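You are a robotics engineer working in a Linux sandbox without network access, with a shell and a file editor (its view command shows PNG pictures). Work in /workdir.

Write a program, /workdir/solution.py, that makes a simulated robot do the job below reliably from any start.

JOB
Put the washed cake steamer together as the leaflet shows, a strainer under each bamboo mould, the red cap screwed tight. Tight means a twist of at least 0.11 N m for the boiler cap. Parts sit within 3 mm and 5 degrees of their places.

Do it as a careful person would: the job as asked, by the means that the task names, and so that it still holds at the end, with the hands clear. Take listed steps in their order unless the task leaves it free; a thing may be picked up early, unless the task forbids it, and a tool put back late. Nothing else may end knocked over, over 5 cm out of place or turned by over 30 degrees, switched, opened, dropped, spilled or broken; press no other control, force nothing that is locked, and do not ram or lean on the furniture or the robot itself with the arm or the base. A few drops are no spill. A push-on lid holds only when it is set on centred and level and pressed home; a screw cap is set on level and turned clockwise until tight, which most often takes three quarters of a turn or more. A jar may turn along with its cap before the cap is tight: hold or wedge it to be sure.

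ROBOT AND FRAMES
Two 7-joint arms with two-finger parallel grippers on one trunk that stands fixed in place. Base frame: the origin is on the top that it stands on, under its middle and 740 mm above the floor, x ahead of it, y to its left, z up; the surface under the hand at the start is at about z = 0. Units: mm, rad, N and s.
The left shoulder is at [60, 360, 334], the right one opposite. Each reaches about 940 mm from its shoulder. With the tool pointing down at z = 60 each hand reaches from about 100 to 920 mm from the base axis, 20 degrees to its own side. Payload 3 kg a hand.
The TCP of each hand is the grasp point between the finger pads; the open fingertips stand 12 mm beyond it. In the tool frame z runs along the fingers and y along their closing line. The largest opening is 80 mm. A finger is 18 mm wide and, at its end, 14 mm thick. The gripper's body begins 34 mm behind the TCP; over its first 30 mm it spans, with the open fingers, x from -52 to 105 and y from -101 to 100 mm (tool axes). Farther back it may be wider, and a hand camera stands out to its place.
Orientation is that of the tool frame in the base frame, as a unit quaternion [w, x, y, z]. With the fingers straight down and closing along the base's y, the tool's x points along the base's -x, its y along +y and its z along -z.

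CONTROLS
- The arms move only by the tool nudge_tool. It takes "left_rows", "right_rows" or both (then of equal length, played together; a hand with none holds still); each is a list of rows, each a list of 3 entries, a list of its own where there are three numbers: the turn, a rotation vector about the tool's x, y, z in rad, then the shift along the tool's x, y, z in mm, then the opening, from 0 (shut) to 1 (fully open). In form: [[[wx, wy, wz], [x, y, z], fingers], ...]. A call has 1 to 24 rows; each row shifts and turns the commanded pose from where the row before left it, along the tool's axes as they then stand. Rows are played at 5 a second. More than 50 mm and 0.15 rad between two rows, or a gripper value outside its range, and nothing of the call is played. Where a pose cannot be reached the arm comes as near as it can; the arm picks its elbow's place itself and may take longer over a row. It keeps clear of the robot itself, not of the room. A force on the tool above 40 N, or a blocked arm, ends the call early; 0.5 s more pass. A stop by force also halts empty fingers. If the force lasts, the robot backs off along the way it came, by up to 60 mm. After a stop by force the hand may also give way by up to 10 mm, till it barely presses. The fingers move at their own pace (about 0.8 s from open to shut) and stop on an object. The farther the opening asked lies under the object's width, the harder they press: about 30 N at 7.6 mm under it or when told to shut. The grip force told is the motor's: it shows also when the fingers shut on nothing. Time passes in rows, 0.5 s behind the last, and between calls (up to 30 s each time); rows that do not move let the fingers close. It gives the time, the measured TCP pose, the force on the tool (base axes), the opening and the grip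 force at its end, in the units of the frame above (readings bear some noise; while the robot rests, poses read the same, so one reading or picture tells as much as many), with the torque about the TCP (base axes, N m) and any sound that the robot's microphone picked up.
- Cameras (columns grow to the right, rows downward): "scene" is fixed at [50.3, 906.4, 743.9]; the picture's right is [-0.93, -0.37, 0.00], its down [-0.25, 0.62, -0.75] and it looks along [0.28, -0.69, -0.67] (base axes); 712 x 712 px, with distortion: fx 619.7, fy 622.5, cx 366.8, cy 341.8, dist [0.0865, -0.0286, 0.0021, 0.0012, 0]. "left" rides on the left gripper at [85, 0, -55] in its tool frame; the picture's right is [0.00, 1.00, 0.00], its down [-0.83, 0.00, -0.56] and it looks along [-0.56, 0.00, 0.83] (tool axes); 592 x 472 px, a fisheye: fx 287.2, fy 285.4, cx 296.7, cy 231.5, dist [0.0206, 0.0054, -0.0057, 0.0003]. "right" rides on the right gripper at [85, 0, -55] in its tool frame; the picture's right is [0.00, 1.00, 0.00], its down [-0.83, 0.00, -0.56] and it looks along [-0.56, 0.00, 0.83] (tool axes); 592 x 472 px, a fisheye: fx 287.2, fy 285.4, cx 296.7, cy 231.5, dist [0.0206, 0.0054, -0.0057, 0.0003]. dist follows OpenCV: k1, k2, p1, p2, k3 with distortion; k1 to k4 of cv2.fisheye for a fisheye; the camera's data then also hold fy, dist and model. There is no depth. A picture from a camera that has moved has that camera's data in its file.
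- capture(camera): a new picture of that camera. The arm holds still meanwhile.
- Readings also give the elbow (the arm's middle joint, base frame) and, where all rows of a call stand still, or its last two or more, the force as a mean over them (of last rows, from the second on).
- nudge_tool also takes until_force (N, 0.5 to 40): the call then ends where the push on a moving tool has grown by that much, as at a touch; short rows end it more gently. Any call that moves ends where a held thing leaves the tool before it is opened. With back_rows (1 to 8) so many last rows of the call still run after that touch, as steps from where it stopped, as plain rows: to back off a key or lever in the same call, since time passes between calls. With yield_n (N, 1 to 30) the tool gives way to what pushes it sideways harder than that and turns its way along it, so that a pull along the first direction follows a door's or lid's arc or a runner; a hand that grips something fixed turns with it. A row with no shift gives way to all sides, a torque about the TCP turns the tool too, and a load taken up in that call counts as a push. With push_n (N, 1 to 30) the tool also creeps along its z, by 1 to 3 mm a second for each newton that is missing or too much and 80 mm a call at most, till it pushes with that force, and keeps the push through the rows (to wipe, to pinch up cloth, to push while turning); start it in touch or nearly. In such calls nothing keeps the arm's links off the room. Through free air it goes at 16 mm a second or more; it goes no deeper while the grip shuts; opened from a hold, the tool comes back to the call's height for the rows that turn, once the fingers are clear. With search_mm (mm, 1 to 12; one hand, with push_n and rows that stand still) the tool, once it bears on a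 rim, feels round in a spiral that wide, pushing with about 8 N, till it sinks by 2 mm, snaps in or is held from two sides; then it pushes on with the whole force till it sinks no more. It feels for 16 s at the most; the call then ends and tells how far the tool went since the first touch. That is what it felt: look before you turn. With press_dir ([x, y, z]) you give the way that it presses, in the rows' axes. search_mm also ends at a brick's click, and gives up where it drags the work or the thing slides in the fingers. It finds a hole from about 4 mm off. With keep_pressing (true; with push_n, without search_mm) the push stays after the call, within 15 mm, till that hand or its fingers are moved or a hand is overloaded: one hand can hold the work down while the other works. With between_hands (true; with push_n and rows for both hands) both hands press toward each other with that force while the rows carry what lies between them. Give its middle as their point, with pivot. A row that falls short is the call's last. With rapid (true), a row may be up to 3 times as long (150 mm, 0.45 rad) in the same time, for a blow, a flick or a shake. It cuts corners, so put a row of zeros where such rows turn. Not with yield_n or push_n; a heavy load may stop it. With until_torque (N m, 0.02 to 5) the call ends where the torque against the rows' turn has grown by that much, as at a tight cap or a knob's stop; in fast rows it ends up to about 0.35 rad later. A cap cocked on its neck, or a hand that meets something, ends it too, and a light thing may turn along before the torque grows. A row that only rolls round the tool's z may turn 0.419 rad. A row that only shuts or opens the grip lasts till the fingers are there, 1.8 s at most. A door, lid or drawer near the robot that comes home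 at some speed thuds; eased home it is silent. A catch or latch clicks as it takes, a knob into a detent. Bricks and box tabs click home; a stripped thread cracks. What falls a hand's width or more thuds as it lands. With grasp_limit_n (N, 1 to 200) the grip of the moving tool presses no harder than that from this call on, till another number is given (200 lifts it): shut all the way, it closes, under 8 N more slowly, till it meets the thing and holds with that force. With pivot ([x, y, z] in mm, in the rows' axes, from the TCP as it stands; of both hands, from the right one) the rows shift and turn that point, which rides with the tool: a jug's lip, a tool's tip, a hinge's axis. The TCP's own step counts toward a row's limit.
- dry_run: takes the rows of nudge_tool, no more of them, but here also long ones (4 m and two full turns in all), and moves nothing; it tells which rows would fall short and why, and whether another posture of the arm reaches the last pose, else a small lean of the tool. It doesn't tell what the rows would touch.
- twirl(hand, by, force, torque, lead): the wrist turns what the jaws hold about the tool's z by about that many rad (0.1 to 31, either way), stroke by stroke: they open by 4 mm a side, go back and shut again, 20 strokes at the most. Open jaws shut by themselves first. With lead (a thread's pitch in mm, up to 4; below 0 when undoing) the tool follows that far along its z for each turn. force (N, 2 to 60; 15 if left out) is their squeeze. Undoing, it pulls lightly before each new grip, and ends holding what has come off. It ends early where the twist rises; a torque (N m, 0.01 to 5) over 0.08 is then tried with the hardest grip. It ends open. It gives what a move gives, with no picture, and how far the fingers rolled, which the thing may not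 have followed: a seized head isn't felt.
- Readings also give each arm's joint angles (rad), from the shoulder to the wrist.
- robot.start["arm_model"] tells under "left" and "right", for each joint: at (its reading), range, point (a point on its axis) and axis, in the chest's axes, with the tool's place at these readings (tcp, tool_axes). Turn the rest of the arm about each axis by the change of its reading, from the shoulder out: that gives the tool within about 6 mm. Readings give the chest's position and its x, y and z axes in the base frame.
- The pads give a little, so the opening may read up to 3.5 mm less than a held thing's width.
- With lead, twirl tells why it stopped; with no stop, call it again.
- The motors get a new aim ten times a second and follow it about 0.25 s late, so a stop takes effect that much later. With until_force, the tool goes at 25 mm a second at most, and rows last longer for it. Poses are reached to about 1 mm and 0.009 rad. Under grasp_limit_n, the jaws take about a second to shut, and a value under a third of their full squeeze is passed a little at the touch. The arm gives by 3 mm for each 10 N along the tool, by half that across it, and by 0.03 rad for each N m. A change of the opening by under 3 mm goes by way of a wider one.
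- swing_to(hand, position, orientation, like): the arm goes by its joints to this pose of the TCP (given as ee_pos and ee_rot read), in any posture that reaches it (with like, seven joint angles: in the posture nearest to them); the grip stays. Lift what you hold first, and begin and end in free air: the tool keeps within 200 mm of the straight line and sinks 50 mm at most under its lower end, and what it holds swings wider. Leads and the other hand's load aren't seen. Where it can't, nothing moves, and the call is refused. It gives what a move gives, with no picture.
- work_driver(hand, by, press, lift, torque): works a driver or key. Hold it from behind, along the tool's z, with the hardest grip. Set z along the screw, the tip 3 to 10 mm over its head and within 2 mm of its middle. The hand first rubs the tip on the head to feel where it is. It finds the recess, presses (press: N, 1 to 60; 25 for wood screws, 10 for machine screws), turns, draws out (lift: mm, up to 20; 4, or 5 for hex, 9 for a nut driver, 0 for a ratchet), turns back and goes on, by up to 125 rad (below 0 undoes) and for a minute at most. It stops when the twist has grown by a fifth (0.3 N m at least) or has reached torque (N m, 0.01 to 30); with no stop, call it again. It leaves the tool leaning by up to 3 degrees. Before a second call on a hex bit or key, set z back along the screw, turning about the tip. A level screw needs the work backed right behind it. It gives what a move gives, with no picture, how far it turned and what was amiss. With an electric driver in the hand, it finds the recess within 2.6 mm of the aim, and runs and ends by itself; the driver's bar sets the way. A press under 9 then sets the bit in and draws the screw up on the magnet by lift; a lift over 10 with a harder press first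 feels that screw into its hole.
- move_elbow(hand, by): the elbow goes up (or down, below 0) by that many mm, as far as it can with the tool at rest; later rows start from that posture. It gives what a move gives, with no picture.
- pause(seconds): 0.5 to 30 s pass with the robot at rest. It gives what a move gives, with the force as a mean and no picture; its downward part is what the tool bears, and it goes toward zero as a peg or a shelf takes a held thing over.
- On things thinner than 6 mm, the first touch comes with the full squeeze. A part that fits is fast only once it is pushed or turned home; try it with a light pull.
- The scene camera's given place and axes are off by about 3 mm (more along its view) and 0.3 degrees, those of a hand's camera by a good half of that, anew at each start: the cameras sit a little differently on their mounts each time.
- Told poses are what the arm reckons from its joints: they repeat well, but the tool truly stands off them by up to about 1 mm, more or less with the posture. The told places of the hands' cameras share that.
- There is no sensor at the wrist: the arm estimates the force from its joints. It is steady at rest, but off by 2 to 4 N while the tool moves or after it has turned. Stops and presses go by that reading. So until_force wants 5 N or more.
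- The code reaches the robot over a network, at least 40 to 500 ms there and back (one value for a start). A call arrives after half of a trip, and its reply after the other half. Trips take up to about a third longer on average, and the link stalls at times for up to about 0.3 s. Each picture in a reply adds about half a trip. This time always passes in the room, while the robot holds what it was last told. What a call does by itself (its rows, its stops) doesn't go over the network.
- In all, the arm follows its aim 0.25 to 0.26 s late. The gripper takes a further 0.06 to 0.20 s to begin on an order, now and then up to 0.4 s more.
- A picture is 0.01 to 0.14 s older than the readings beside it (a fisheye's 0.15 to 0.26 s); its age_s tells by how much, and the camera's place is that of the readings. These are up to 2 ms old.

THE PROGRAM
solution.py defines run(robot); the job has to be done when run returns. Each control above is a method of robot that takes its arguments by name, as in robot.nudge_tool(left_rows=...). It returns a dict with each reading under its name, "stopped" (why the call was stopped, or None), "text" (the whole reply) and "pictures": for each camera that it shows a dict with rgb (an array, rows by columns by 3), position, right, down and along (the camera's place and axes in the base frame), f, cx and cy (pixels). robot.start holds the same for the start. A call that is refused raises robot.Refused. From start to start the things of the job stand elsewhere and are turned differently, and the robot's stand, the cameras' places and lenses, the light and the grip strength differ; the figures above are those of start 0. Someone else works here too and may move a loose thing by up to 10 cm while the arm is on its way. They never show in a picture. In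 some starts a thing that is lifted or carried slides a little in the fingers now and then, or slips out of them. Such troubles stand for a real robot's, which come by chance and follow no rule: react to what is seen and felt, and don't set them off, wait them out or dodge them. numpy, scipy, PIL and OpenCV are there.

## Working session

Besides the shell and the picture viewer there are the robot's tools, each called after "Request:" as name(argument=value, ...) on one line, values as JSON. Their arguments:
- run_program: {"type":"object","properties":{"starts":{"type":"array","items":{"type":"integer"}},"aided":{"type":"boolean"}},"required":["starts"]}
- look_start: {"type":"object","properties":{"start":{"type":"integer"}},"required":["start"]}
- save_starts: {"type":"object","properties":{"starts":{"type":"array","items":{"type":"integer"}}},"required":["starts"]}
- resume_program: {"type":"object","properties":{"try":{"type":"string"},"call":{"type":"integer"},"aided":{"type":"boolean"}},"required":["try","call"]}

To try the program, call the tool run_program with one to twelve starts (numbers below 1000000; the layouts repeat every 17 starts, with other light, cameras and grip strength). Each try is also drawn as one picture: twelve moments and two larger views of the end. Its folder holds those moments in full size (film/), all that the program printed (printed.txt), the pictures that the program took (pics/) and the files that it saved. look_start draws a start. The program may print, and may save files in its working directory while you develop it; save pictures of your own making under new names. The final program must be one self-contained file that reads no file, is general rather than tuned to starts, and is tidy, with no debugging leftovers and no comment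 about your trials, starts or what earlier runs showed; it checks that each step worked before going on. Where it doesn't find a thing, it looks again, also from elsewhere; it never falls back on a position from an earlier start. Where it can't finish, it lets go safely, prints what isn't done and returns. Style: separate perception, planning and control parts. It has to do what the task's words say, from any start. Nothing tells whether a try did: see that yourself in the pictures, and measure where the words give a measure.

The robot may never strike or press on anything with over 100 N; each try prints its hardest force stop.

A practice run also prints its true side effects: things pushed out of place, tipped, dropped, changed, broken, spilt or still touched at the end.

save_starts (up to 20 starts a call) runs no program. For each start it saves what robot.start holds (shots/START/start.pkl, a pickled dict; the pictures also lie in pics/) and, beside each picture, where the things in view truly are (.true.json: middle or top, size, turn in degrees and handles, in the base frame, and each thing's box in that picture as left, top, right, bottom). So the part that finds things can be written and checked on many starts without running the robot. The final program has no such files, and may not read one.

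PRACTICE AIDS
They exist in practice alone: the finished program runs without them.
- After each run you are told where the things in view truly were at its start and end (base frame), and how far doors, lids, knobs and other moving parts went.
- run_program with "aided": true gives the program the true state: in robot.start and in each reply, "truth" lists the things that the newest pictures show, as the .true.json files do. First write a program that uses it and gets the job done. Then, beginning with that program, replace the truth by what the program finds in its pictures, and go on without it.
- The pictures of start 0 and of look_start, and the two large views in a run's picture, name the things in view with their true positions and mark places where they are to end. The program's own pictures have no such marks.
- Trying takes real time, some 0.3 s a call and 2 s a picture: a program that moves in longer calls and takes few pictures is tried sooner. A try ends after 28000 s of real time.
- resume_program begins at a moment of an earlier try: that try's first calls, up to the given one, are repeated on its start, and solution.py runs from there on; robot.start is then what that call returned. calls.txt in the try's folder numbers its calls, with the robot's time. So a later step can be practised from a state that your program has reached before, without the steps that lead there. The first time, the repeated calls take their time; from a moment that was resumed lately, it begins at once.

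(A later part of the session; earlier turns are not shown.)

```bash
cd /workdir && cat src/35_job.py
```

```text
# ======================================================================================
# Control: the job
# ======================================================================================

TIGHT = 0.22            # N m, twice what the cap needs
MOST_TROUBLES = 25
MOST_SETBACKS = 6       # troubles in a row with no thing fitted between them


@dataclass(eq=False)
class Step:
    kind: Kind
    support: "Step" = None      # the step whose thing this one's goes on
    nozzle: np.ndarray = None
    thing: Thing = None


def misfit(thing, seat):
    """Why a thing does not sit on its seat; None if it does. Once it is down and level, the seat centres it."""
    offset = thing.pose[:3, 3] - seat[:3, 3]
    aside, tilt = (6, 1.8) if thing.kind is PLATE else (4.5, 4.5)
    if offset[2] > 2.7 or np.hypot(*offset[:2]) > aside or np.degrees(lean(thing.pose)) > tilt:
        return (f"the {thing.kind.name} sits {offset[2]:.0f} mm high, {np.hypot(*offset[:2]):.0f} mm aside "
                f"and leans by {np.degrees(lean(thing.pose)):.0f} degrees")
    return None


class Job:
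    def __init__(self, robot):
        self.robot = robot
        self.hands = {side: Hand(robot, side) for side in OTHER}
        arms = {side: hand.arm for side, hand in self.hands.items()}
        pictures = robot.start["pictures"]
        self.scene = Scene(np.array(pictures["scene"]["position"], float), [arm.shoulder for arm in arms.values()],
                           walls=walls_beyond(np.vstack([bulk(hand.arm, hand.posture) for hand in self.hands.values()])))
        self.sight, self.planner = Sight(self.scene), Planner(self.scene, arms)
        self.first_shots = [hand.shot(pictures[side]) for side, hand in self.hands.items()]
        self.cap, self.plate = Step(CAP), Step(PLATE)
        strainers = [Step(STRAINER, self.plate, nozzle) for nozzle in NOZZLES]
        self.steps = [self.cap, self.plate, *strainers, *(Step(MOULD, step, step.nozzle) for step in strainers)]
        self.cap_tight = False
        self.unreached = []         # arms and postures that did not work for a grip
        self.lost = None            # the thing that last went missing, as it was last known
        self.plate_spot = None      # where the plate was taken from

    # ---- getting about

    @property
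    def postures(self):
        return {side: hand.posture for side, hand in self.hands.items()}

    def travel(self, hand, goal):
        """Swings an arm to a posture through free air. False if there is no way."""
        hand.back_out()
        margins = TRAVEL
        for _ in range(5):
            if hand.stands_in(goal):
                return True
            load, grasp = (hand.load, hand.grasp) if hand.load else (None, None)
            space = self.planner.space(hand.side, hand.width, margins, load, grasp, self.hands[OTHER[hand.side]].posture)
            level = load and lean(load.pose) < 0.3
            way = find_way(space, hand.posture, goal, self.planner.rng, grasp[2, :3] if level else None,
                           0.35 if level and load.kind is PLATE else 0.7)
            if way is None:
                return False
            try:
                for posture in way:
                    hand.swing(posture)
                    if not hand.stands_in(posture):
                        break
                else:
                    return True
            except self.robot.Refused:
                margins = replace(margins, robot=margins.robot + 20)
        return False

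    def rest(self, hand):
        if not self.travel(hand, self.planner.rest[hand.side]):
            raise Trouble(f"the {hand.side} arm finds no way to rest")

    def go(self, side, posture):
        """Brings one arm to a posture, with the other one at rest."""
        self.rest(self.hands[OTHER[side]])
        return self.travel(self.hands[side], posture)

    # ---- looking

    def look(self, hand):
        """A new view from a hand, which also shows how its load now sits in the fingers."""
        view = self.sight.view(hand.shot())
        if hand.load:
            hand.grasp = self.sight.in_hand(view, hand.load.kind, hand.grasp)
            hand.load.pose = hand.pose @ invert(hand.grasp)
        return view

    def shots_over(self, point, height, **choices):
        """One shot from above a point, or none if no camera gets there."""
        for side, posture in self.planner.lookouts(point, height, self.postures, **choices)[:4]:
            if self.go(side, posture):
                return [self.hands[side].shot()]
        return []

    def views_over(self, point, height, **choices):
        return [self.sight.view(shot) for shot in self.shots_over(point, height, **choices)]

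    def survey(self):
        """Looks over the whole table, row by row till the furniture is known."""
        scene, shots = self.scene, list(self.first_shots)
        for hand in self.hands.values():
            hand.move(shifted(hand.pose, 70 * UP * (hand.pose[2, 3] < 450)))
        for x, yaws in ((310, [np.pi / 2, -np.pi / 2]), (390, [0]), (230, [0])):
            for y in (560, 340, 120, -100, -300):
                shots += self.shots_over([x, y], 360, sides=["left" if y > 0 else "right"], yaws=yaws)
            for side in self.hands:
                self.sight.calibrate(side, [shot for shot in shots if shot.side == side][:5])
            views = [self.sight.view(shot) for shot in shots]
            self.sight.survey(views, View(self.robot.start["pictures"]["scene"]))
            if scene.leaflet is not None and len(scene.trays) == 2:
                break
        if scene.leaflet is None:
            raise Trouble("the boiler and the leaflet are not both to be seen")
        if scene.walls[0][1, 3] < -560:
            views += self.views_over([310, scene.walls[0][1, 3] + 210], 360)
        self.sight.take_stock(views, TABLE[0], (scene.leaflet[0, 3] + 120, TABLE[1, 1]))
        scene.surveyed = True

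    def search(self):
        """Looks for missing things, first where one was last seen and then farther and farther from there."""
        scene, views, known = self.scene, [], list(self.scene.things)
        around = scene.boiler[:2, 3] if self.lost is None else self.lost.middle[:2]
        grid = list(itertools.product((140, 300, 460), np.arange(scene.walls[0][1, 3] + 150, 650, 190)))
        for point in [around, around + (60, 0), *sorted(grid, key=lambda point: np.linalg.norm(point - around))]:
            if not any(scene.missing(kind) for kind in COUNTS):
                break
            height = scene.ground(np.append(point, 0)) + 270
            seen = self.views_over(point, height) or self.views_over(np.clip(point, (200, -500), (430, 600)), 360)
            if seen:
                views = views[-3:] + seen
                self.check_seats(seen)
                self.sight.take_stock(views, seen[0].position[:2] - 260, seen[0].position[:2] + 260)
        for thing in scene.loose(MOULD):
            if thing not in known and thing.quarters == 1 and self.lost:
                thing.pose = foot_toward(thing, self.lost.middle - 100 * self.lost.pose[:3, 2])

    def check_seats(self, views):
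        """Enters the missing things that have come down on a free seat."""
        for step in self.steps:
            if step.thing is None and (step.support is None or step.support.thing) and self.scene.missing(step.kind):
                thing = self.sight.find_on_seat(views, step.kind, self.seat(step))
                if thing and not misfit(thing, self.seat(step)):
                    thing.fitted, step.thing = True, thing

    def lose(self, thing):
        self.scene.things.remove(thing)
        self.lost = thing
        for step in self.steps:
            if step.thing is thing:
                step.thing = None

    def expect(self, views, thing, play=None):
        if not self.sight.locate(views, thing, play):
            self.scene.disturbed |= self.scene.on_boiler(thing.middle) or thing.quarters > 0
            self.lose(thing)
            raise Trouble(f"the {thing.kind.name} is no longer where it was")

    def measure_boiler(self, **choices):
        """Looks at the boiler from two opposite sides, so that the camera's errors cancel. Gives the views."""
        plate = self.plate.thing
        for first in (np.pi / 2, 0, np.pi / 4):
            views = [view for yaw in (first, first - np.pi)
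                     for view in self.views_over(self.scene.boiler[:3, 3], 310, yaws=[yaw], **choices)]
            if views and (plate and self.sight.locate_plate(views, plate) or self.sight.locate_boiler(views)):
                return views
        raise Trouble("the boiler is not to be seen")

    # ---- picking and placing

    def seat(self, step):
        """Where a step's thing belongs, by what is known."""
        if step.nozzle is None:
            return self.scene.boiler @ pose(CAP_SEAT if step.kind is CAP else PLATE_SEAT)
        return pose(carry(self.plate.thing.pose, [*step.nozzle[:2], NOZZLE_FOOT])[0])

    def take(self, thing, seat):
        """Grips a thing so that it can be set on that seat, and lifts it. Gives the hand; None if there is no grip."""
        for _ in range(7):
            way, planned = self.planner.pick(thing, seat, self.postures, self.unreached), thing.pose
            if way is None:
                return None
            hand, width = self.hands[way.side], opening_for(thing.kind)
            hand.back_out()
            hand.set_fingers(width)
            if not self.go(way.side, way.posture):
                self.unreached.append((way.side, way.posture))
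                continue
            views = [self.look(hand)]
            self.expect(views, thing)
            self.sight.take_stock(views, thing.middle[:2] - 150, thing.middle[:2] + 150)
            moved = (thing.pose - planned)[:3, 3]
            _, above, down = shifted(way.poses, moved)
            if np.linalg.norm(moved) > 15:
                continue
            if not self.planner.can_follow(way.side, hand.posture, [above, down], width, thing) or not hand.reaches([above, down]):
                self.unreached += [(way.side, way.posture)] * int(np.linalg.norm(moved) < 1.5)
                continue
            rise, planned = (above - down)[:3, 3], thing.pose
            top = max(solid.centre[2] + solid.extent[2] for solid in solids_of(thing))
            hand.enter(above)
            hand.enter(shifted(down, rise * min((top + 24 - down[2, 3]) / rise[2], 1)))
            self.expect([self.look(hand)], thing)
            moved = (thing.pose - planned)[:3, 3]
            if np.linalg.norm(moved) > 4:
                continue
            if hand.move(shifted(down, moved), 4, until_force=10):
                self.unreached.append((way.side, way.posture))
                raise Trouble(f"the hand met something on its way down to the {thing.kind.name}")
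            hand.grip(thing, way.stance)
            hand.back_out(10)
            return hand
        raise Trouble(f"the hand does not get to the {thing.kind.name}")

    def bring(self, hand, seat):
        """Carries the load to where its way down to the seat begins. Gives its pose on the seat and that way's height."""
        self.look(hand)
        for way in self.planner.place(hand.side, hand.load, hand.grasp, seat, hand.posture, hand.stance)[:12:3]:
            on_seat = invert(seat) @ way.poses[2] @ invert(hand.grasp)
            if self.go(hand.side, way.posture):
                return on_seat, way.poses[1, 2, 3] - way.poses[2, 2, 3]
        raise Trouble(f"no way to bring the {hand.load.kind.name} to its place")

    def release(self, hand):
        """Lets go, draws the hand back and gives two views of what it has left."""
        hand.set_fingers(opening_for(hand.load.kind))
        hand.move(shifted(hand.aim, (hand.way_out.pop()[2, 3] - hand.aim[2, 3]) * UP))
        views = [self.look(hand)]
        hand.back_out()
        return views + [self.look(hand)]

    def set_down(self, hand, spot):
        """Stands the load on a free spot."""
        thing = hand.load
        on_spot, height = self.bring(hand, spot)
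        self.look(hand)
        hand.enter(shifted(spot @ on_spot @ hand.grasp, height * UP))
        hand.enter(shifted(spot @ on_spot @ hand.grasp, -4 * UP), 3, until_force=6)
        views = self.release(hand)
        thing.pose = settled(thing, spot[2, 3])
        self.expect(views, thing, spread(3.5, 0.8, 0.02, 0.08))

    def spot_for(self, thing, away_from=None):
        return self.plate_spot if thing.kind is PLATE else self.planner.free_spot(thing, away_from)

    def put_aside(self, thing, away_from=None):
        """Moves a thing to a free spot, a quarter turn nearer to upright if it has fallen. False if it cannot be gripped."""
        spot = self.spot_for(thing, away_from)
        hand = spot is not None and self.take(thing, spot)
        if hand:
            self.set_down(hand, spot)
        return bool(hand)

    def fit_on(self, hand, step):
        """Sets the load on its seat, aiming by what the hand's camera shows of both, and checks how it sits."""
        thing, seat, views = hand.load, self.seat(step), []
        on_seat, height = self.bring(hand, seat)

        def over_seat(rise):
            """The tool's pose that holds the load over the seat, after another look at both."""
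            nonlocal seat
            views.append(self.look(hand))
            if step.kind is not PLATE:
                seat = self.sight.locate_seat(views[-3:], thing, seat, step.support and step.support.thing)
                if seat is None:
                    raise Trouble(f"the seat for the {thing.kind.name} is not where it was")
            return shifted(seat @ on_seat @ hand.grasp, rise * UP)

        hand.enter(over_seat(height))
        hand.enter(over_seat(thing.kind.overlap + 10), 4, until_force=10)
        for last_try in (False, False, True):
            hand.move(over_seat(thing.kind.overlap + 4), 4, until_force=10)
            hand.move(shifted(seat @ on_seat @ hand.grasp, -5 * UP), 2.5, until_force=6)
            if thing.pose[2, 3] - seat[2, 3] < (5 if step.kind is PLATE else 3):
                break
            if last_try:
                hand.feel_in()
            else:
                hand.move(shifted(hand.aim, (seat[2, 3] + thing.kind.overlap + 10 - thing.pose[2, 3]) * UP), 4)
        self.expect(self.release(hand), thing, spread(1.5, 2.5, 0.03, 0.02))
        fault = misfit(thing, seat)
        if fault:
            raise Trouble(fault)
        thing.fitted, step.thing = True, thing
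        self.unreached = []

    def screw(self):
        """Turns the cap till it is tight, and checks that it has gone down its thread. A cocked one is undone again."""
        cap = self.cap.thing
        way, planned = self.planner.screwing(cap, self.postures), cap.pose
        if way is None:
            raise Trouble("no hand gets to the cap to screw it")
        hand = self.hands[way.side]
        hand.back_out()
        hand.set_fingers(opening_for(CAP))
        if not self.go(way.side, way.posture):
            raise Trouble("no hand gets to the cap to screw it")
        self.expect([self.look(hand)], cap)
        hand.enter(shifted(way.poses[1], (cap.pose - planned)[:3, 3]))
        self.expect([self.look(hand)], cap)
        if hand.enter(shifted(way.poses[2], (cap.pose - planned)[:3, 3]), 4, until_force=10):
            raise Trouble("the hand met something on its way down to the cap")
        turned_by, tight = 0.0, False
        while not tight and turned_by < 45:
            rolled, stopped = hand.twirl(6.0, TIGHT)
            turned_by, tight = turned_by + max(rolled, 0.5), stopped and rolled < 0.15
        cocked = tight and turned_by < 5 and cap.pose[2, 3] > CAP_SEAT[2] - 3
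        if cocked:
            hand.twirl(-turned_by - 2, 1.0)
        cap.pose = pose([*cap.pose[:2, 3], hand.pose[2, 3] - CAP.grip])
        hand.set_fingers(opening_for(CAP))
        hand.move(shifted(hand.aim, (hand.way_out[-1][2, 3] - hand.aim[2, 3]) * UP))
        hand.way_out = []
        self.expect([self.look(hand)], cap, spread(1.5, 2, 0.03))
        if cocked:
            cap.fitted, self.cap.thing = False, None
        if cocked or not tight or cap.pose[2, 3] > CAP_SEAT[2] - 3:
            raise Trouble("the cap has not screwed down tight")
        self.cap_tight = True

    def do(self, step):
        """Fits one thing, or first does what stands in the way of that."""
        scene = self.scene
        things = sorted(scene.loose(step.kind), key=lambda thing: (not scene.on_boiler(thing.middle), -thing.quarters, -thing.pose[0, 3]))
        if not things:
            raise Trouble(f"no {step.kind.name} is to be found")
        for thing in things:
            if thing.quarters or (thing.kind is PLATE and scene.on_boiler(thing.middle)):
                if self.put_aside(thing):
                    return
                continue
            if thing.kind is PLATE:
                way = self.planner.pick(thing, self.seat(step), self.postures, self.unreached)
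                self.measure_boiler(sides=[way.side] if way else list(OTHER))
                if self.plate_spot is None:
                    self.plate_spot = settled(thing, scene.ground(thing.middle))
            hand = self.take(thing, self.seat(step))
            if hand:
                return self.fit_on(hand, step)
        for thing in things:
            other = self.planner.hindrance(thing, self.spot_for(thing) if thing.quarters else self.seat(step), self.postures)
            if other and self.put_aside(other, thing):
                return
        self.unreached = []
        raise Trouble(f"no way to grip the {step.kind.name}")

    # ---- the whole

    def free_hands(self):
        """Brings the hands into free air, and sets down what they hold."""
        for hand in self.hands.values():
            if hand.has_lost_load():
                self.lose(hand.load)
                self.scene.disturbed, hand.load = True, None
            if hand.load is None and hand.way_out:
                hand.set_fingers(max(hand.width + 12, 50))
            hand.back_out()
            if hand.load:
                self.set_down(hand, self.spot_for(hand.load))

    def recover(self):
        """Frees the hands, makes sure of the boiler if the trouble was there, and finds what has gone missing."""
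        at_boiler = any(self.scene.on_boiler(hand.pose[:3, 3]) and hand.way_out for hand in self.hands.values())
        self.free_hands()
        if self.scene.surveyed:
            if at_boiler:
                self.measure_boiler()
            self.search()

    def inspect(self):
        """Looks at the finished steamer, and takes back the steps whose things do not sit right."""
        views = self.measure_boiler()
        for step in self.steps:
            if step.kind is MOULD:
                self.expect(views, step.thing, spread(2, 2, 0.03))
                fault = misfit(step.thing, self.seat(step))
                if fault:
                    step.thing.fitted, step.thing = False, None
                    raise Trouble(fault)

    def work(self):
        if not self.scene.surveyed:
            self.survey()
            self.search()
        for step in self.steps:
            for _ in range(8):
                if step.thing is None:
                    self.do(step)
            if step.thing is None:
                raise Trouble(f"the way to the {step.kind.name} does not come clear")
            if not self.cap_tight:
                self.screw()
        self.inspect()

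    def attempt(self, *actions):
        """Carries out some actions, and tells whether they all went well."""
        try:
            for action in actions:
                action()
            return True
        except (Trouble, self.robot.Refused) as trouble:
            print("Trouble:", trouble)
            return False

    def let_go(self):
        """The last resort: lowers what a hand still holds till it touches, and leaves it there."""
        for hand in self.hands.values():
            if hand.load:
                hand.enter(shifted(hand.aim, -hand.load.pose[2, 3] * UP), 4, until_force=6)
                hand.set_fingers(opening_for(hand.load.kind))

    def undone(self):
        return ([step.kind.name + " not fitted" for step in self.steps if step.thing is None]
                + ["cap not tight"] * (not self.cap_tight))

    def run(self):
        done, history = self.attempt(self.work), []
        while not done and len(history) < MOST_TROUBLES:
            history.append(len(self.undone()))
            if len(history) > MOST_SETBACKS and min(history[-MOST_SETBACKS:]) >= history[-MOST_SETBACKS - 1]:
                break
            done = self.attempt(self.recover, self.work)
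        if not self.attempt(self.free_hands):
            self.attempt(self.let_go)
        for hand in self.hands.values():
            self.attempt(lambda: self.rest(hand))
        print("The steamer is put together." if done else "Not done: " + ", ".join(self.undone() or ["the last check"]))


def run(robot):
    Job(robot).run()
```

```bash
cd /workdir && cat src/10_view.py src/12_shapes.py src/14_fit.py
```

```text
# ======================================================================================
# Perception: pictures
# ======================================================================================

EDGE, SPOT, RED, TAN = range(4)     # what a point of a shape looks like in a picture


def band(value, low, high, softness=0.16):
    return np.clip(np.minimum(value - low, high - value) / softness + 0.5, 0, 1)


def sample(image, pixels, interpolation=cv2.INTER_LINEAR):
    """An image's values at a table of pixel positions."""
    return cv2.remap(image, np.ascontiguousarray(pixels, np.float32), None, interpolation, borderMode=cv2.BORDER_REPLICATE)


class Image:
    """Colours, and the edges, spots and tints in them."""

    def __init__(self, rgb):
        self.rgb = rgb
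        self.logs = np.log(cv2.GaussianBlur(rgb, (0, 0), 0.7) + 12)

    @cached_property
    def edges(self):
        """Per pixel the squared colour slope, and its share by direction as the cosine and sine of twice the angle."""
        gx, gy = (cv2.Scharr(self.logs, cv2.CV_32F, dx, 1 - dx, scale=1 / 32) for dx in (1, 0))
        return np.dstack([(gx * gx + gy * gy).sum(2), (gx * gx - gy * gy).sum(2), (2 * gx * gy).sum(2)])

    @cached_property
    def directions(self):
        """The edges' directions, of like strength for faint and for stark ones."""
        edges = cv2.GaussianBlur(self.edges, (0, 0), 0.7)
        return edges[..., 1:] / (edges[..., :1] + 4 * np.median(edges[..., 0]) + 3e-4)

    @cached_property
    def spots(self):
        grey = self.logs.mean(2)
        return cv2.GaussianBlur(grey, (0, 0), 2.8) - cv2.GaussianBlur(grey, (0, 0), 0.9)

    @cached_property
    def tints(self):
        """How well each pixel passes for a dark spot, for the cap's red, for bamboo or brass and for the walls' green."""
        warm, yellow = self.logs[..., 0] - self.logs[..., 1], self.logs[..., 1] - self.logs[..., 2]
        return np.dstack([self.spots / (np.abs(self.spots) + 0.04), band(warm - 0.6 * yellow, 0.3, 9),
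                          band(warm, -0.12, 0.62) * band(yellow - 0.4 * warm, 0.24, 9),
                          band(warm, -9, -0.2) * band(yellow + 0.5 * warm, 0.35, 9)]).astype(np.float32)


@dataclass
class Camera:
    """How a camera differs from what is told of it."""
    error: np.ndarray = field(default_factory=lambda: np.zeros(3))      # of its place, in the tool frame
    gain: np.ndarray = field(default_factory=lambda: np.ones(3))        # takes out its colour cast


class View(Image):
    """A picture with its camera model. With a hand camera go its tool's pose, the fingers' width and their load's solids."""

    def __init__(self, picture, camera=Camera(), tool=np.eye(4), width=None, load=()):
        super().__init__((picture["rgb"] * camera.gain).astype(np.float32))
        self.tool, self.width, self.load = tool, width, load
        self.position = np.array(picture["position"], float) + tool[:3, :3] @ camera.error
        u, _, v = np.linalg.svd(np.array([picture["right"], picture["down"], picture["along"]], float))
        self.axes = u @ v
        self.focal = np.array([picture["f"], picture.get("fy", picture["f"])], float)
        self.middle = np.array([picture["cx"], picture["cy"]]) - 0.5
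        self.dist, self.fisheye = list(picture["dist"]), picture["model"] == "fisheye"

    def project(self, points):
        x, y, z = np.moveaxis((points - self.position) @ self.axes.T, -1, 0)
        if self.fisheye:
            r = np.hypot(x, y) + 1e-9
            angle = np.minimum(np.arctan2(r, z), 1.5)
            scale = angle * np.polyval(self.dist[::-1] + [1], angle * angle) / r
            return np.stack([x * scale, y * scale], -1) * self.focal + self.middle
        x, y = (np.clip(v / np.maximum(z, 1), -1, 1) for v in (x, y))
        (k1, k2, p1, p2, k3), rr = self.dist, x * x + y * y
        scale = np.polyval([k3, k2, k1, 1], rr) + 2 * (p1 * y + p2 * x)
        return np.stack([x * scale + p2 * rr, y * scale + p1 * rr], -1) * self.focal + self.middle

    def normals(self, points, tangents):
        """The picture's directions across edges."""
        return unit(self.project(points + 0.2 * tangents) - self.project(points - 0.2 * tangents))[..., ::-1] * [1, -1]

    @cached_property
    def open_pixels(self):
        """The pixels that show the room, and not the gripper or the lens's dark surround."""
        rows, columns = np.indices(self.rgb.shape[:2])
        mask = np.zeros(rows.shape, np.uint8)
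        mask[3:-3, 3:-3] = 1
        if self.width is not None:
            mask[np.hypot(columns - self.middle[0], rows - self.middle[1]) > 1.06 * self.focal[0]] = 0
            around = ring(1, 0, 12)[:, :3]
            for *centre, radius in hand_balls(self.width):
                if centre[0] < 20 and centre[2] > -50:
                    rim = carry(self.tool, centre + radius * around @ aligned(centre - HAND_CAMERA).T)
                    cv2.fillConvexPoly(mask, np.int32(np.round(self.project(rim))), 0)
            mask[np.maximum.accumulate((mask == 0) & (rows > self.middle[1] + 0.52 * self.focal[1]))] = 0
        return mask

    def sees(self, points, hiders=()):
        """Whether the points are in the picture and none of the solids stands before them."""
        pixels = np.round(self.project(points)).astype(int)
        height, width = self.open_pixels.shape
        seen = self.open_pixels[np.clip(pixels[:, 1], 0, height - 1), np.clip(pixels[:, 0], 0, width - 1)] > 0
        for solid in (*hiders, *self.load):
            if seen.any():
                seen[seen] = ~solid.blocks(points[seen], self.position)
        return seen

    def agreement(self, pixels, normals, looks):
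        """How well a table of pixel positions, one column per point of a shape, shows these points: -1 to 1."""
        field, tints = sample(self.directions, pixels), sample(self.tints, pixels)
        edges = field[..., 0] * (normals[:, 0] ** 2 - normals[:, 1] ** 2) + field[..., 1] * 2 * normals[:, 0] * normals[:, 1]
        return np.choose(looks, [edges, tints[..., 0], tints[..., 1], tints[..., 2]])

    def nearest_marks(self, pixels, normals, looks, reach):
        """For each edge or spot the way along its normal to the likeliest one in the picture, and that one's weight."""
        steps = np.arange(-reach - 1, reach + 1.01, 0.5)
        across = pixels[:, None] + steps[:, None] * normals[:, None]
        edges = sample(self.edges, across, cv2.INTER_CUBIC)
        facing = edges[..., 1] * (normals[:, :1] ** 2 - normals[:, 1:] ** 2) + edges[..., 2] * 2 * normals[:, :1] * normals[:, 1:]
        profile = np.where(looks[:, None] == EDGE, np.sqrt(np.maximum(facing, 0)) / 0.03,
                           sample(self.spots, across, cv2.INTER_CUBIC) / 0.04)
        before, here, after = profile[:, :-2], profile[:, 1:-1], profile[:, 2:]
        offsets = steps[1:-1] + 0.25 * (after - before) / np.maximum(2 * here - before - after, 1e-6)
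        strength = np.where((here > before) & (here >= after) & (here > 0), here ** 2 / (1 + here ** 2), 0)
        weights = strength / (1 + (2 * offsets / reach) ** 2) ** 2
        best = np.arange(len(pixels)), weights.argmax(1)
        return np.where(weights[best] > 0, offsets[best], 0), weights[best]


# ======================================================================================
# Perception: shapes. Each gives, for an eye in the thing's frame, rows of a point, its tangent and its look.
# ======================================================================================

def marks(points, tangents=(1, 0, 0), look=EDGE):
    points = np.reshape(points, (-1, 3))
    return np.column_stack([points, np.broadcast_to(tangents, points.shape), np.full(len(points), look)])


def ring(radius, z, count=32, look=EDGE):
    angles = np.arange(count) * 2 * np.pi / count
    c, s = np.cos(angles), np.sin(angles)
    return marks(np.column_stack([radius * c, radius * s, np.full(count, z)]), np.column_stack([-s, c, 0 * c]), look)


def line(start, end, spacing):
    start, end = np.array(start, float), np.array(end, float)
    count = int(np.linalg.norm(end - start) / spacing) + 1
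    return marks(start + (np.arange(count)[:, None] + 0.5) / count * (end - start), unit(end - start))


def rectangle(half, z, spacing):
    corners = [(half[0] * a, half[1] * b, z) for a, b in ((1, 1), (-1, 1), (-1, -1), (1, -1), (1, 1))]
    return np.vstack([line(a, b, spacing) for a, b in zip(corners, corners[1:])])


def near_side(rows, eye):
    return rows[((eye[:2] - rows[:, :2]) * unit(rows[:, :2])).sum(1) > 0.1 * np.linalg.norm(eye[:2])]


def turned(eye, profile, count=32):
    """The edges of a round body, from its radii and heights, bottom to top."""
    profile = np.array([(0, profile[0][1]), *profile, (0, profile[-1][1])], float)
    normals = unit(np.diff(profile, axis=0))[:, ::-1] * [1, -1]
    parts = []
    for (radius, z), faces in zip(profile[1:], zip(normals, normals[1:])):
        rows = ring(radius, z, count)
        to_eye = np.column_stack([unit(rows[:, :2]) @ eye[:2] - radius, np.full(count, eye[2] - z)])
        parts.append(rows[(to_eye @ np.transpose(faces)).max(1) > 0])
    for low, high, (outward, upward) in zip(profile[1:-2], profile[2:], normals[1:]):
        facing = (low[0] - upward / outward * (eye[2] - low[1])) / (np.hypot(*eye[:2]) + 1e-9)
        if high[1] - low[1] > 5 and abs(facing) < 0.75 and np.hypot(*eye[:2]) > 0.25 * abs(eye[2] - high[1]):
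            for angle in np.arctan2(eye[1], eye[0]) + np.arccos(facing) * np.array([1, -1]):
                parts.append(line(*((r * np.cos(angle), r * np.sin(angle), z) for r, z in (low, high)), 4))
    return np.vstack(parts)


def placed(shape, eye, at):
    """A shape that stands at some point of a larger one."""
    return shape(eye - at) + np.append(at, np.zeros(4))


def cap_shape(eye):
    top = eye[2] > CAP.height / 2
    return np.vstack([turned(eye, [(18.1, 0), (18.1, 16.4), (17, CAP.height)]),
                      ring(12 if top else 16.5, CAP.height * top, 16, RED), near_side(ring(18.1, CAP.height / 2, 16, RED), eye)])


def mould_shape(eye):
    end = MOULD.height * (eye[2] > MOULD.height / 2)
    steepness = (abs(eye[2] - MOULD.height / 2) - MOULD.height / 2) / (np.hypot(*eye[:2]) + 1e-9)
    parts = [turned(eye, [(MOULD.radius, 0), (MOULD.radius, MOULD.height)])]
    parts += [near_side(ring(MOULD.radius, z, 12, TAN), eye) for z in (10, 28, 47, 65)]
    parts += [ring(17.9, end)] * int(steepness > 0.15) + [ring(20.2, end, 16, TAN)] * int(steepness > 0.9)
    return np.vstack(parts)


def strainer_shape(eye):
    parts = [turned(eye, [(STRAINER.radius, 0), (STRAINER.radius, 16.8), (14, STRAINER.height)])]
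    distance = np.linalg.norm(eye)
    steepness = (eye[2] - STRAINER.height) / distance
    holes_show = steepness > distance / 330 or (steepness > 0.2 and distance < 120)
    if holes_show:
        holes = np.vstack([ring(radius, STRAINER.height, count) for radius, count in ((0, 1), (5.5, 6), (10.5, 12))])
        parts += [marks(holes[:, :3], tangent, SPOT) for tangent in (unit(eye * [1, 1, 0]), unit(np.cross(UP, eye)))]
    return np.vstack(parts)


def nozzle_shape(eye):
    top = NOZZLES[0, 2]
    return np.vstack([turned(eye, [(NOZZLE_RADIUS, NOZZLE_FOOT), (NOZZLE_RADIUS, top - 3.5), (9, top)], 20),
                      ring(2.7, top, 12), ring(6, top, 10, TAN), near_side(ring(24.5, NOZZLE_FOOT, 24), eye)])


def plate_shape(eye):
    knob = turned(eye, [(13.7, 24), (13.7, 40.8), (11.5, PLATE.height)], 20)
    nozzles = [placed(nozzle_shape, eye, nozzle * [1, 1, 0]) for nozzle in NOZZLES]
    return np.vstack([rectangle(PLATE_HALF, PLATE_FACE, 8), knob, *nozzles])


def neck_shape(eye):
    return np.vstack([turned(eye, [(NECK_RADIUS, BOILER_RIM + 1), (NECK_RADIUS, NECK[2])]), ring(NECK_BORE, NECK[2]),
                      ring((NECK_RADIUS + NECK_BORE) / 2, NECK[2], 12, TAN)])


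def boiler_shape(eye):
    return np.vstack([rectangle(BOILER_HALF, BOILER_RIM, 7),
                      line((DECK_EDGE, -BOILER_HALF[1], BOILER_RIM), (DECK_EDGE, BOILER_HALF[1], BOILER_RIM), 5)])


def open_boiler_shape(eye):
    return np.vstack([boiler_shape(eye), placed(neck_shape, eye, NECK * [1, 1, 0])])


def tray_shape(eye):
    return rectangle(TRAY_HALF - 1, TRAY_RIM - 2, 10)


def leaflet_shape(eye):
    sheet = rectangle((LEAFLET_LENGTH / 2, LEAFLET_HALF_WIDTH), 0, 10)
    frame = pose([1, 0, 2], turn([0, LEAFLET_LEAN - np.pi / 2, 0])) @ pose([LEAFLET_LENGTH / 2, 0, 0])
    return marks(carry(frame, sheet[:, :3]), sheet[:, 3:6] @ frame[:3, :3].T)


def pads_shape(eye):
    """The edges of the wide open fingers' pads, in the tool frame."""
    corners = np.array([(8.8, 41.5, 9.8), (8.8, 49.2, 9.8), (8.8, 49.2, -4.3), (-9.9, 49.2, -4.3), (-9.9, 40.9, -4.3), (-9.9, 40.9, 2)])
    edges = [*zip(corners, corners[1:]), np.array([(8.8, 54.4, 9), (8.8, 54.4, -3)])]
    return np.vstack([line(a * [1, side, 1], b * [1, side, 1], 1)[1:-1] for a, b in edges for side in (1, -1)])


SHAPES = {CAP: cap_shape, PLATE: plate_shape, STRAINER: strainer_shape, MOULD: mould_shape}


# ======================================================================================
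# Perception: fitting shapes to pictures
# ======================================================================================

@dataclass
class Match:
    pose: np.ndarray
    edges: float = 0.0      # how well the pictures show its edges, 0 to 1
    colours: float = 0.0    # and its spots and colours, if it has any
    in_view: float = 0.0    # the share of it that the best view could show

    @property
    def score(self):
        return (0.6 * self.edges + 0.4 * self.colours) * min(1.0, 0.6 + self.in_view)


def spread(shift, rise=0.5, tilt=0.0, spin=0.0):
    """How far a pose may lie off along and about a frame's axes."""
    return np.maximum([*np.ones(2) * shift, rise, *np.ones(2) * tilt, spin], 1e-5)


def jolted(start, frame, steps):
    """The pose after each of some small shifts and turns along a frame's axes."""
    jolts = np.tile(np.eye(4), (len(steps), 1, 1))
    jolts[:, :3, :3], jolts[:, :3, 3] = turn(steps[:, 3:]), steps[:, :3]
    return frame @ jolts @ invert(frame) @ start


class Outline:
    """What one view could show of a shape at about some pose."""

    def __init__(self, view, shape, at, hiders):
        rows = shape(carry(invert(at), view.position)[0])
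        seen = view.sees(carry(at, rows[:, :3]), hiders)
        self.view, self.in_view = view, seen.mean()
        self.points, self.looks = rows[seen, :3], rows[seen, 6].astype(int)
        self.normals = view.normals(carry(at, self.points), rows[seen, 3:6] @ at[:3, :3].T)

    def pixels(self, poses):
        return self.view.project(carry(poses, self.points))

    def agreement(self, poses):
        return self.view.agreement(self.pixels(poses), self.normals, self.looks)


def outlines(views, shape, at, hiders):
    return [outline for outline in (Outline(view, shape, at, hiders) for view in views) if len(outline.looks) > 5]


def search(views, shape, start, play, frame, hiders, tries):
    """The jolt of a pose, up to twice the play, at which the pictures agree best with a shape; and its misfit."""
    rng, seen = np.random.default_rng(0), outlines(views, shape, start, hiders)
    steps = np.vstack([np.zeros(6), rng.uniform(-2, 2, (tries, 6)) * play])
    if not seen:
        return steps[0], 0.0
    for scatter in (0.3, 0.12, 0.05):
        poses = jolted(start, frame, steps)
        misfit = 0.005 * ((steps / play) ** 2).sum(1) - np.hstack([outline.agreement(poses) for outline in seen]).mean(1)
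        best = steps[np.argsort(misfit)[:8]]
        steps = np.vstack([best, np.repeat(best, 25, 0) + rng.normal(0, scatter, (200, 6)) * play])
    return steps[0], misfit.min()


def refine(views, shape, start, play, frame, hiders, step):
    """Moves a shape from that jolt on till its edges and spots lie on those in the pictures."""
    units = np.array([1, 1, 1, 0.01, 0.01, 0.01]) * 0.05
    for reach in (4, 3, 2.5, 2, 1.5, 1.5):
        poses = jolted(start, frame, step + np.vstack([np.zeros(6), np.diag(units)]))
        normal, pull = np.diag(play ** -2.0), -step / play ** 2
        for outline in outlines(views, shape, poses[0], hiders):
            pixels = outline.pixels(poses)
            offsets, weights = outline.view.nearest_marks(pixels[0], outline.normals, outline.looks, reach)
            slopes = ((pixels[1:] - pixels[0]) * outline.normals).sum(2) / units[:, None]
            weighted = slopes * weights * np.choose(outline.looks, [1, 4, 0, 0])
            normal, pull = normal + weighted @ slopes.T, pull + weighted @ offsets
        step = step + np.linalg.solve(normal, pull)
    return jolted(start, frame, step[None])[0]


def judge(views, shape, at, hiders=()):
    seen = outlines(views, shape, at, hiders)
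    if not seen:
        return Match(at)
    agreement = np.hstack([outline.agreement(at[None])[0] for outline in seen])
    is_edge = np.hstack([outline.looks for outline in seen]) == EDGE
    edges, colours = (agreement[part].sum() / (part.sum() + 1) for part in (is_edge, ~is_edge))
    return Match(at, edges, colours if (~is_edge).sum() > 5 else edges, max(outline.in_view for outline in seen))


def fit(views, shape, starts, play, hiders=(), frame=None, tries=600):
    """The best match near any of some poses. The play goes along the frame's axes, or else along the base's."""
    frames = [pose(start[:3, 3]) if frame is None else frame for start in starts]
    steps = [search(views, shape, start, play, axes, hiders, tries) for start, axes in zip(starts, frames)]
    best = np.argsort([misfit for _, misfit in steps])[:3]
    poses = [refine(views, shape, starts[k], play, frames[k], hiders, steps[k][0]) for k in best]
    return max((judge(views, shape, at, hiders) for at in poses), key=lambda match: match.score, default=Match(pose()))
```

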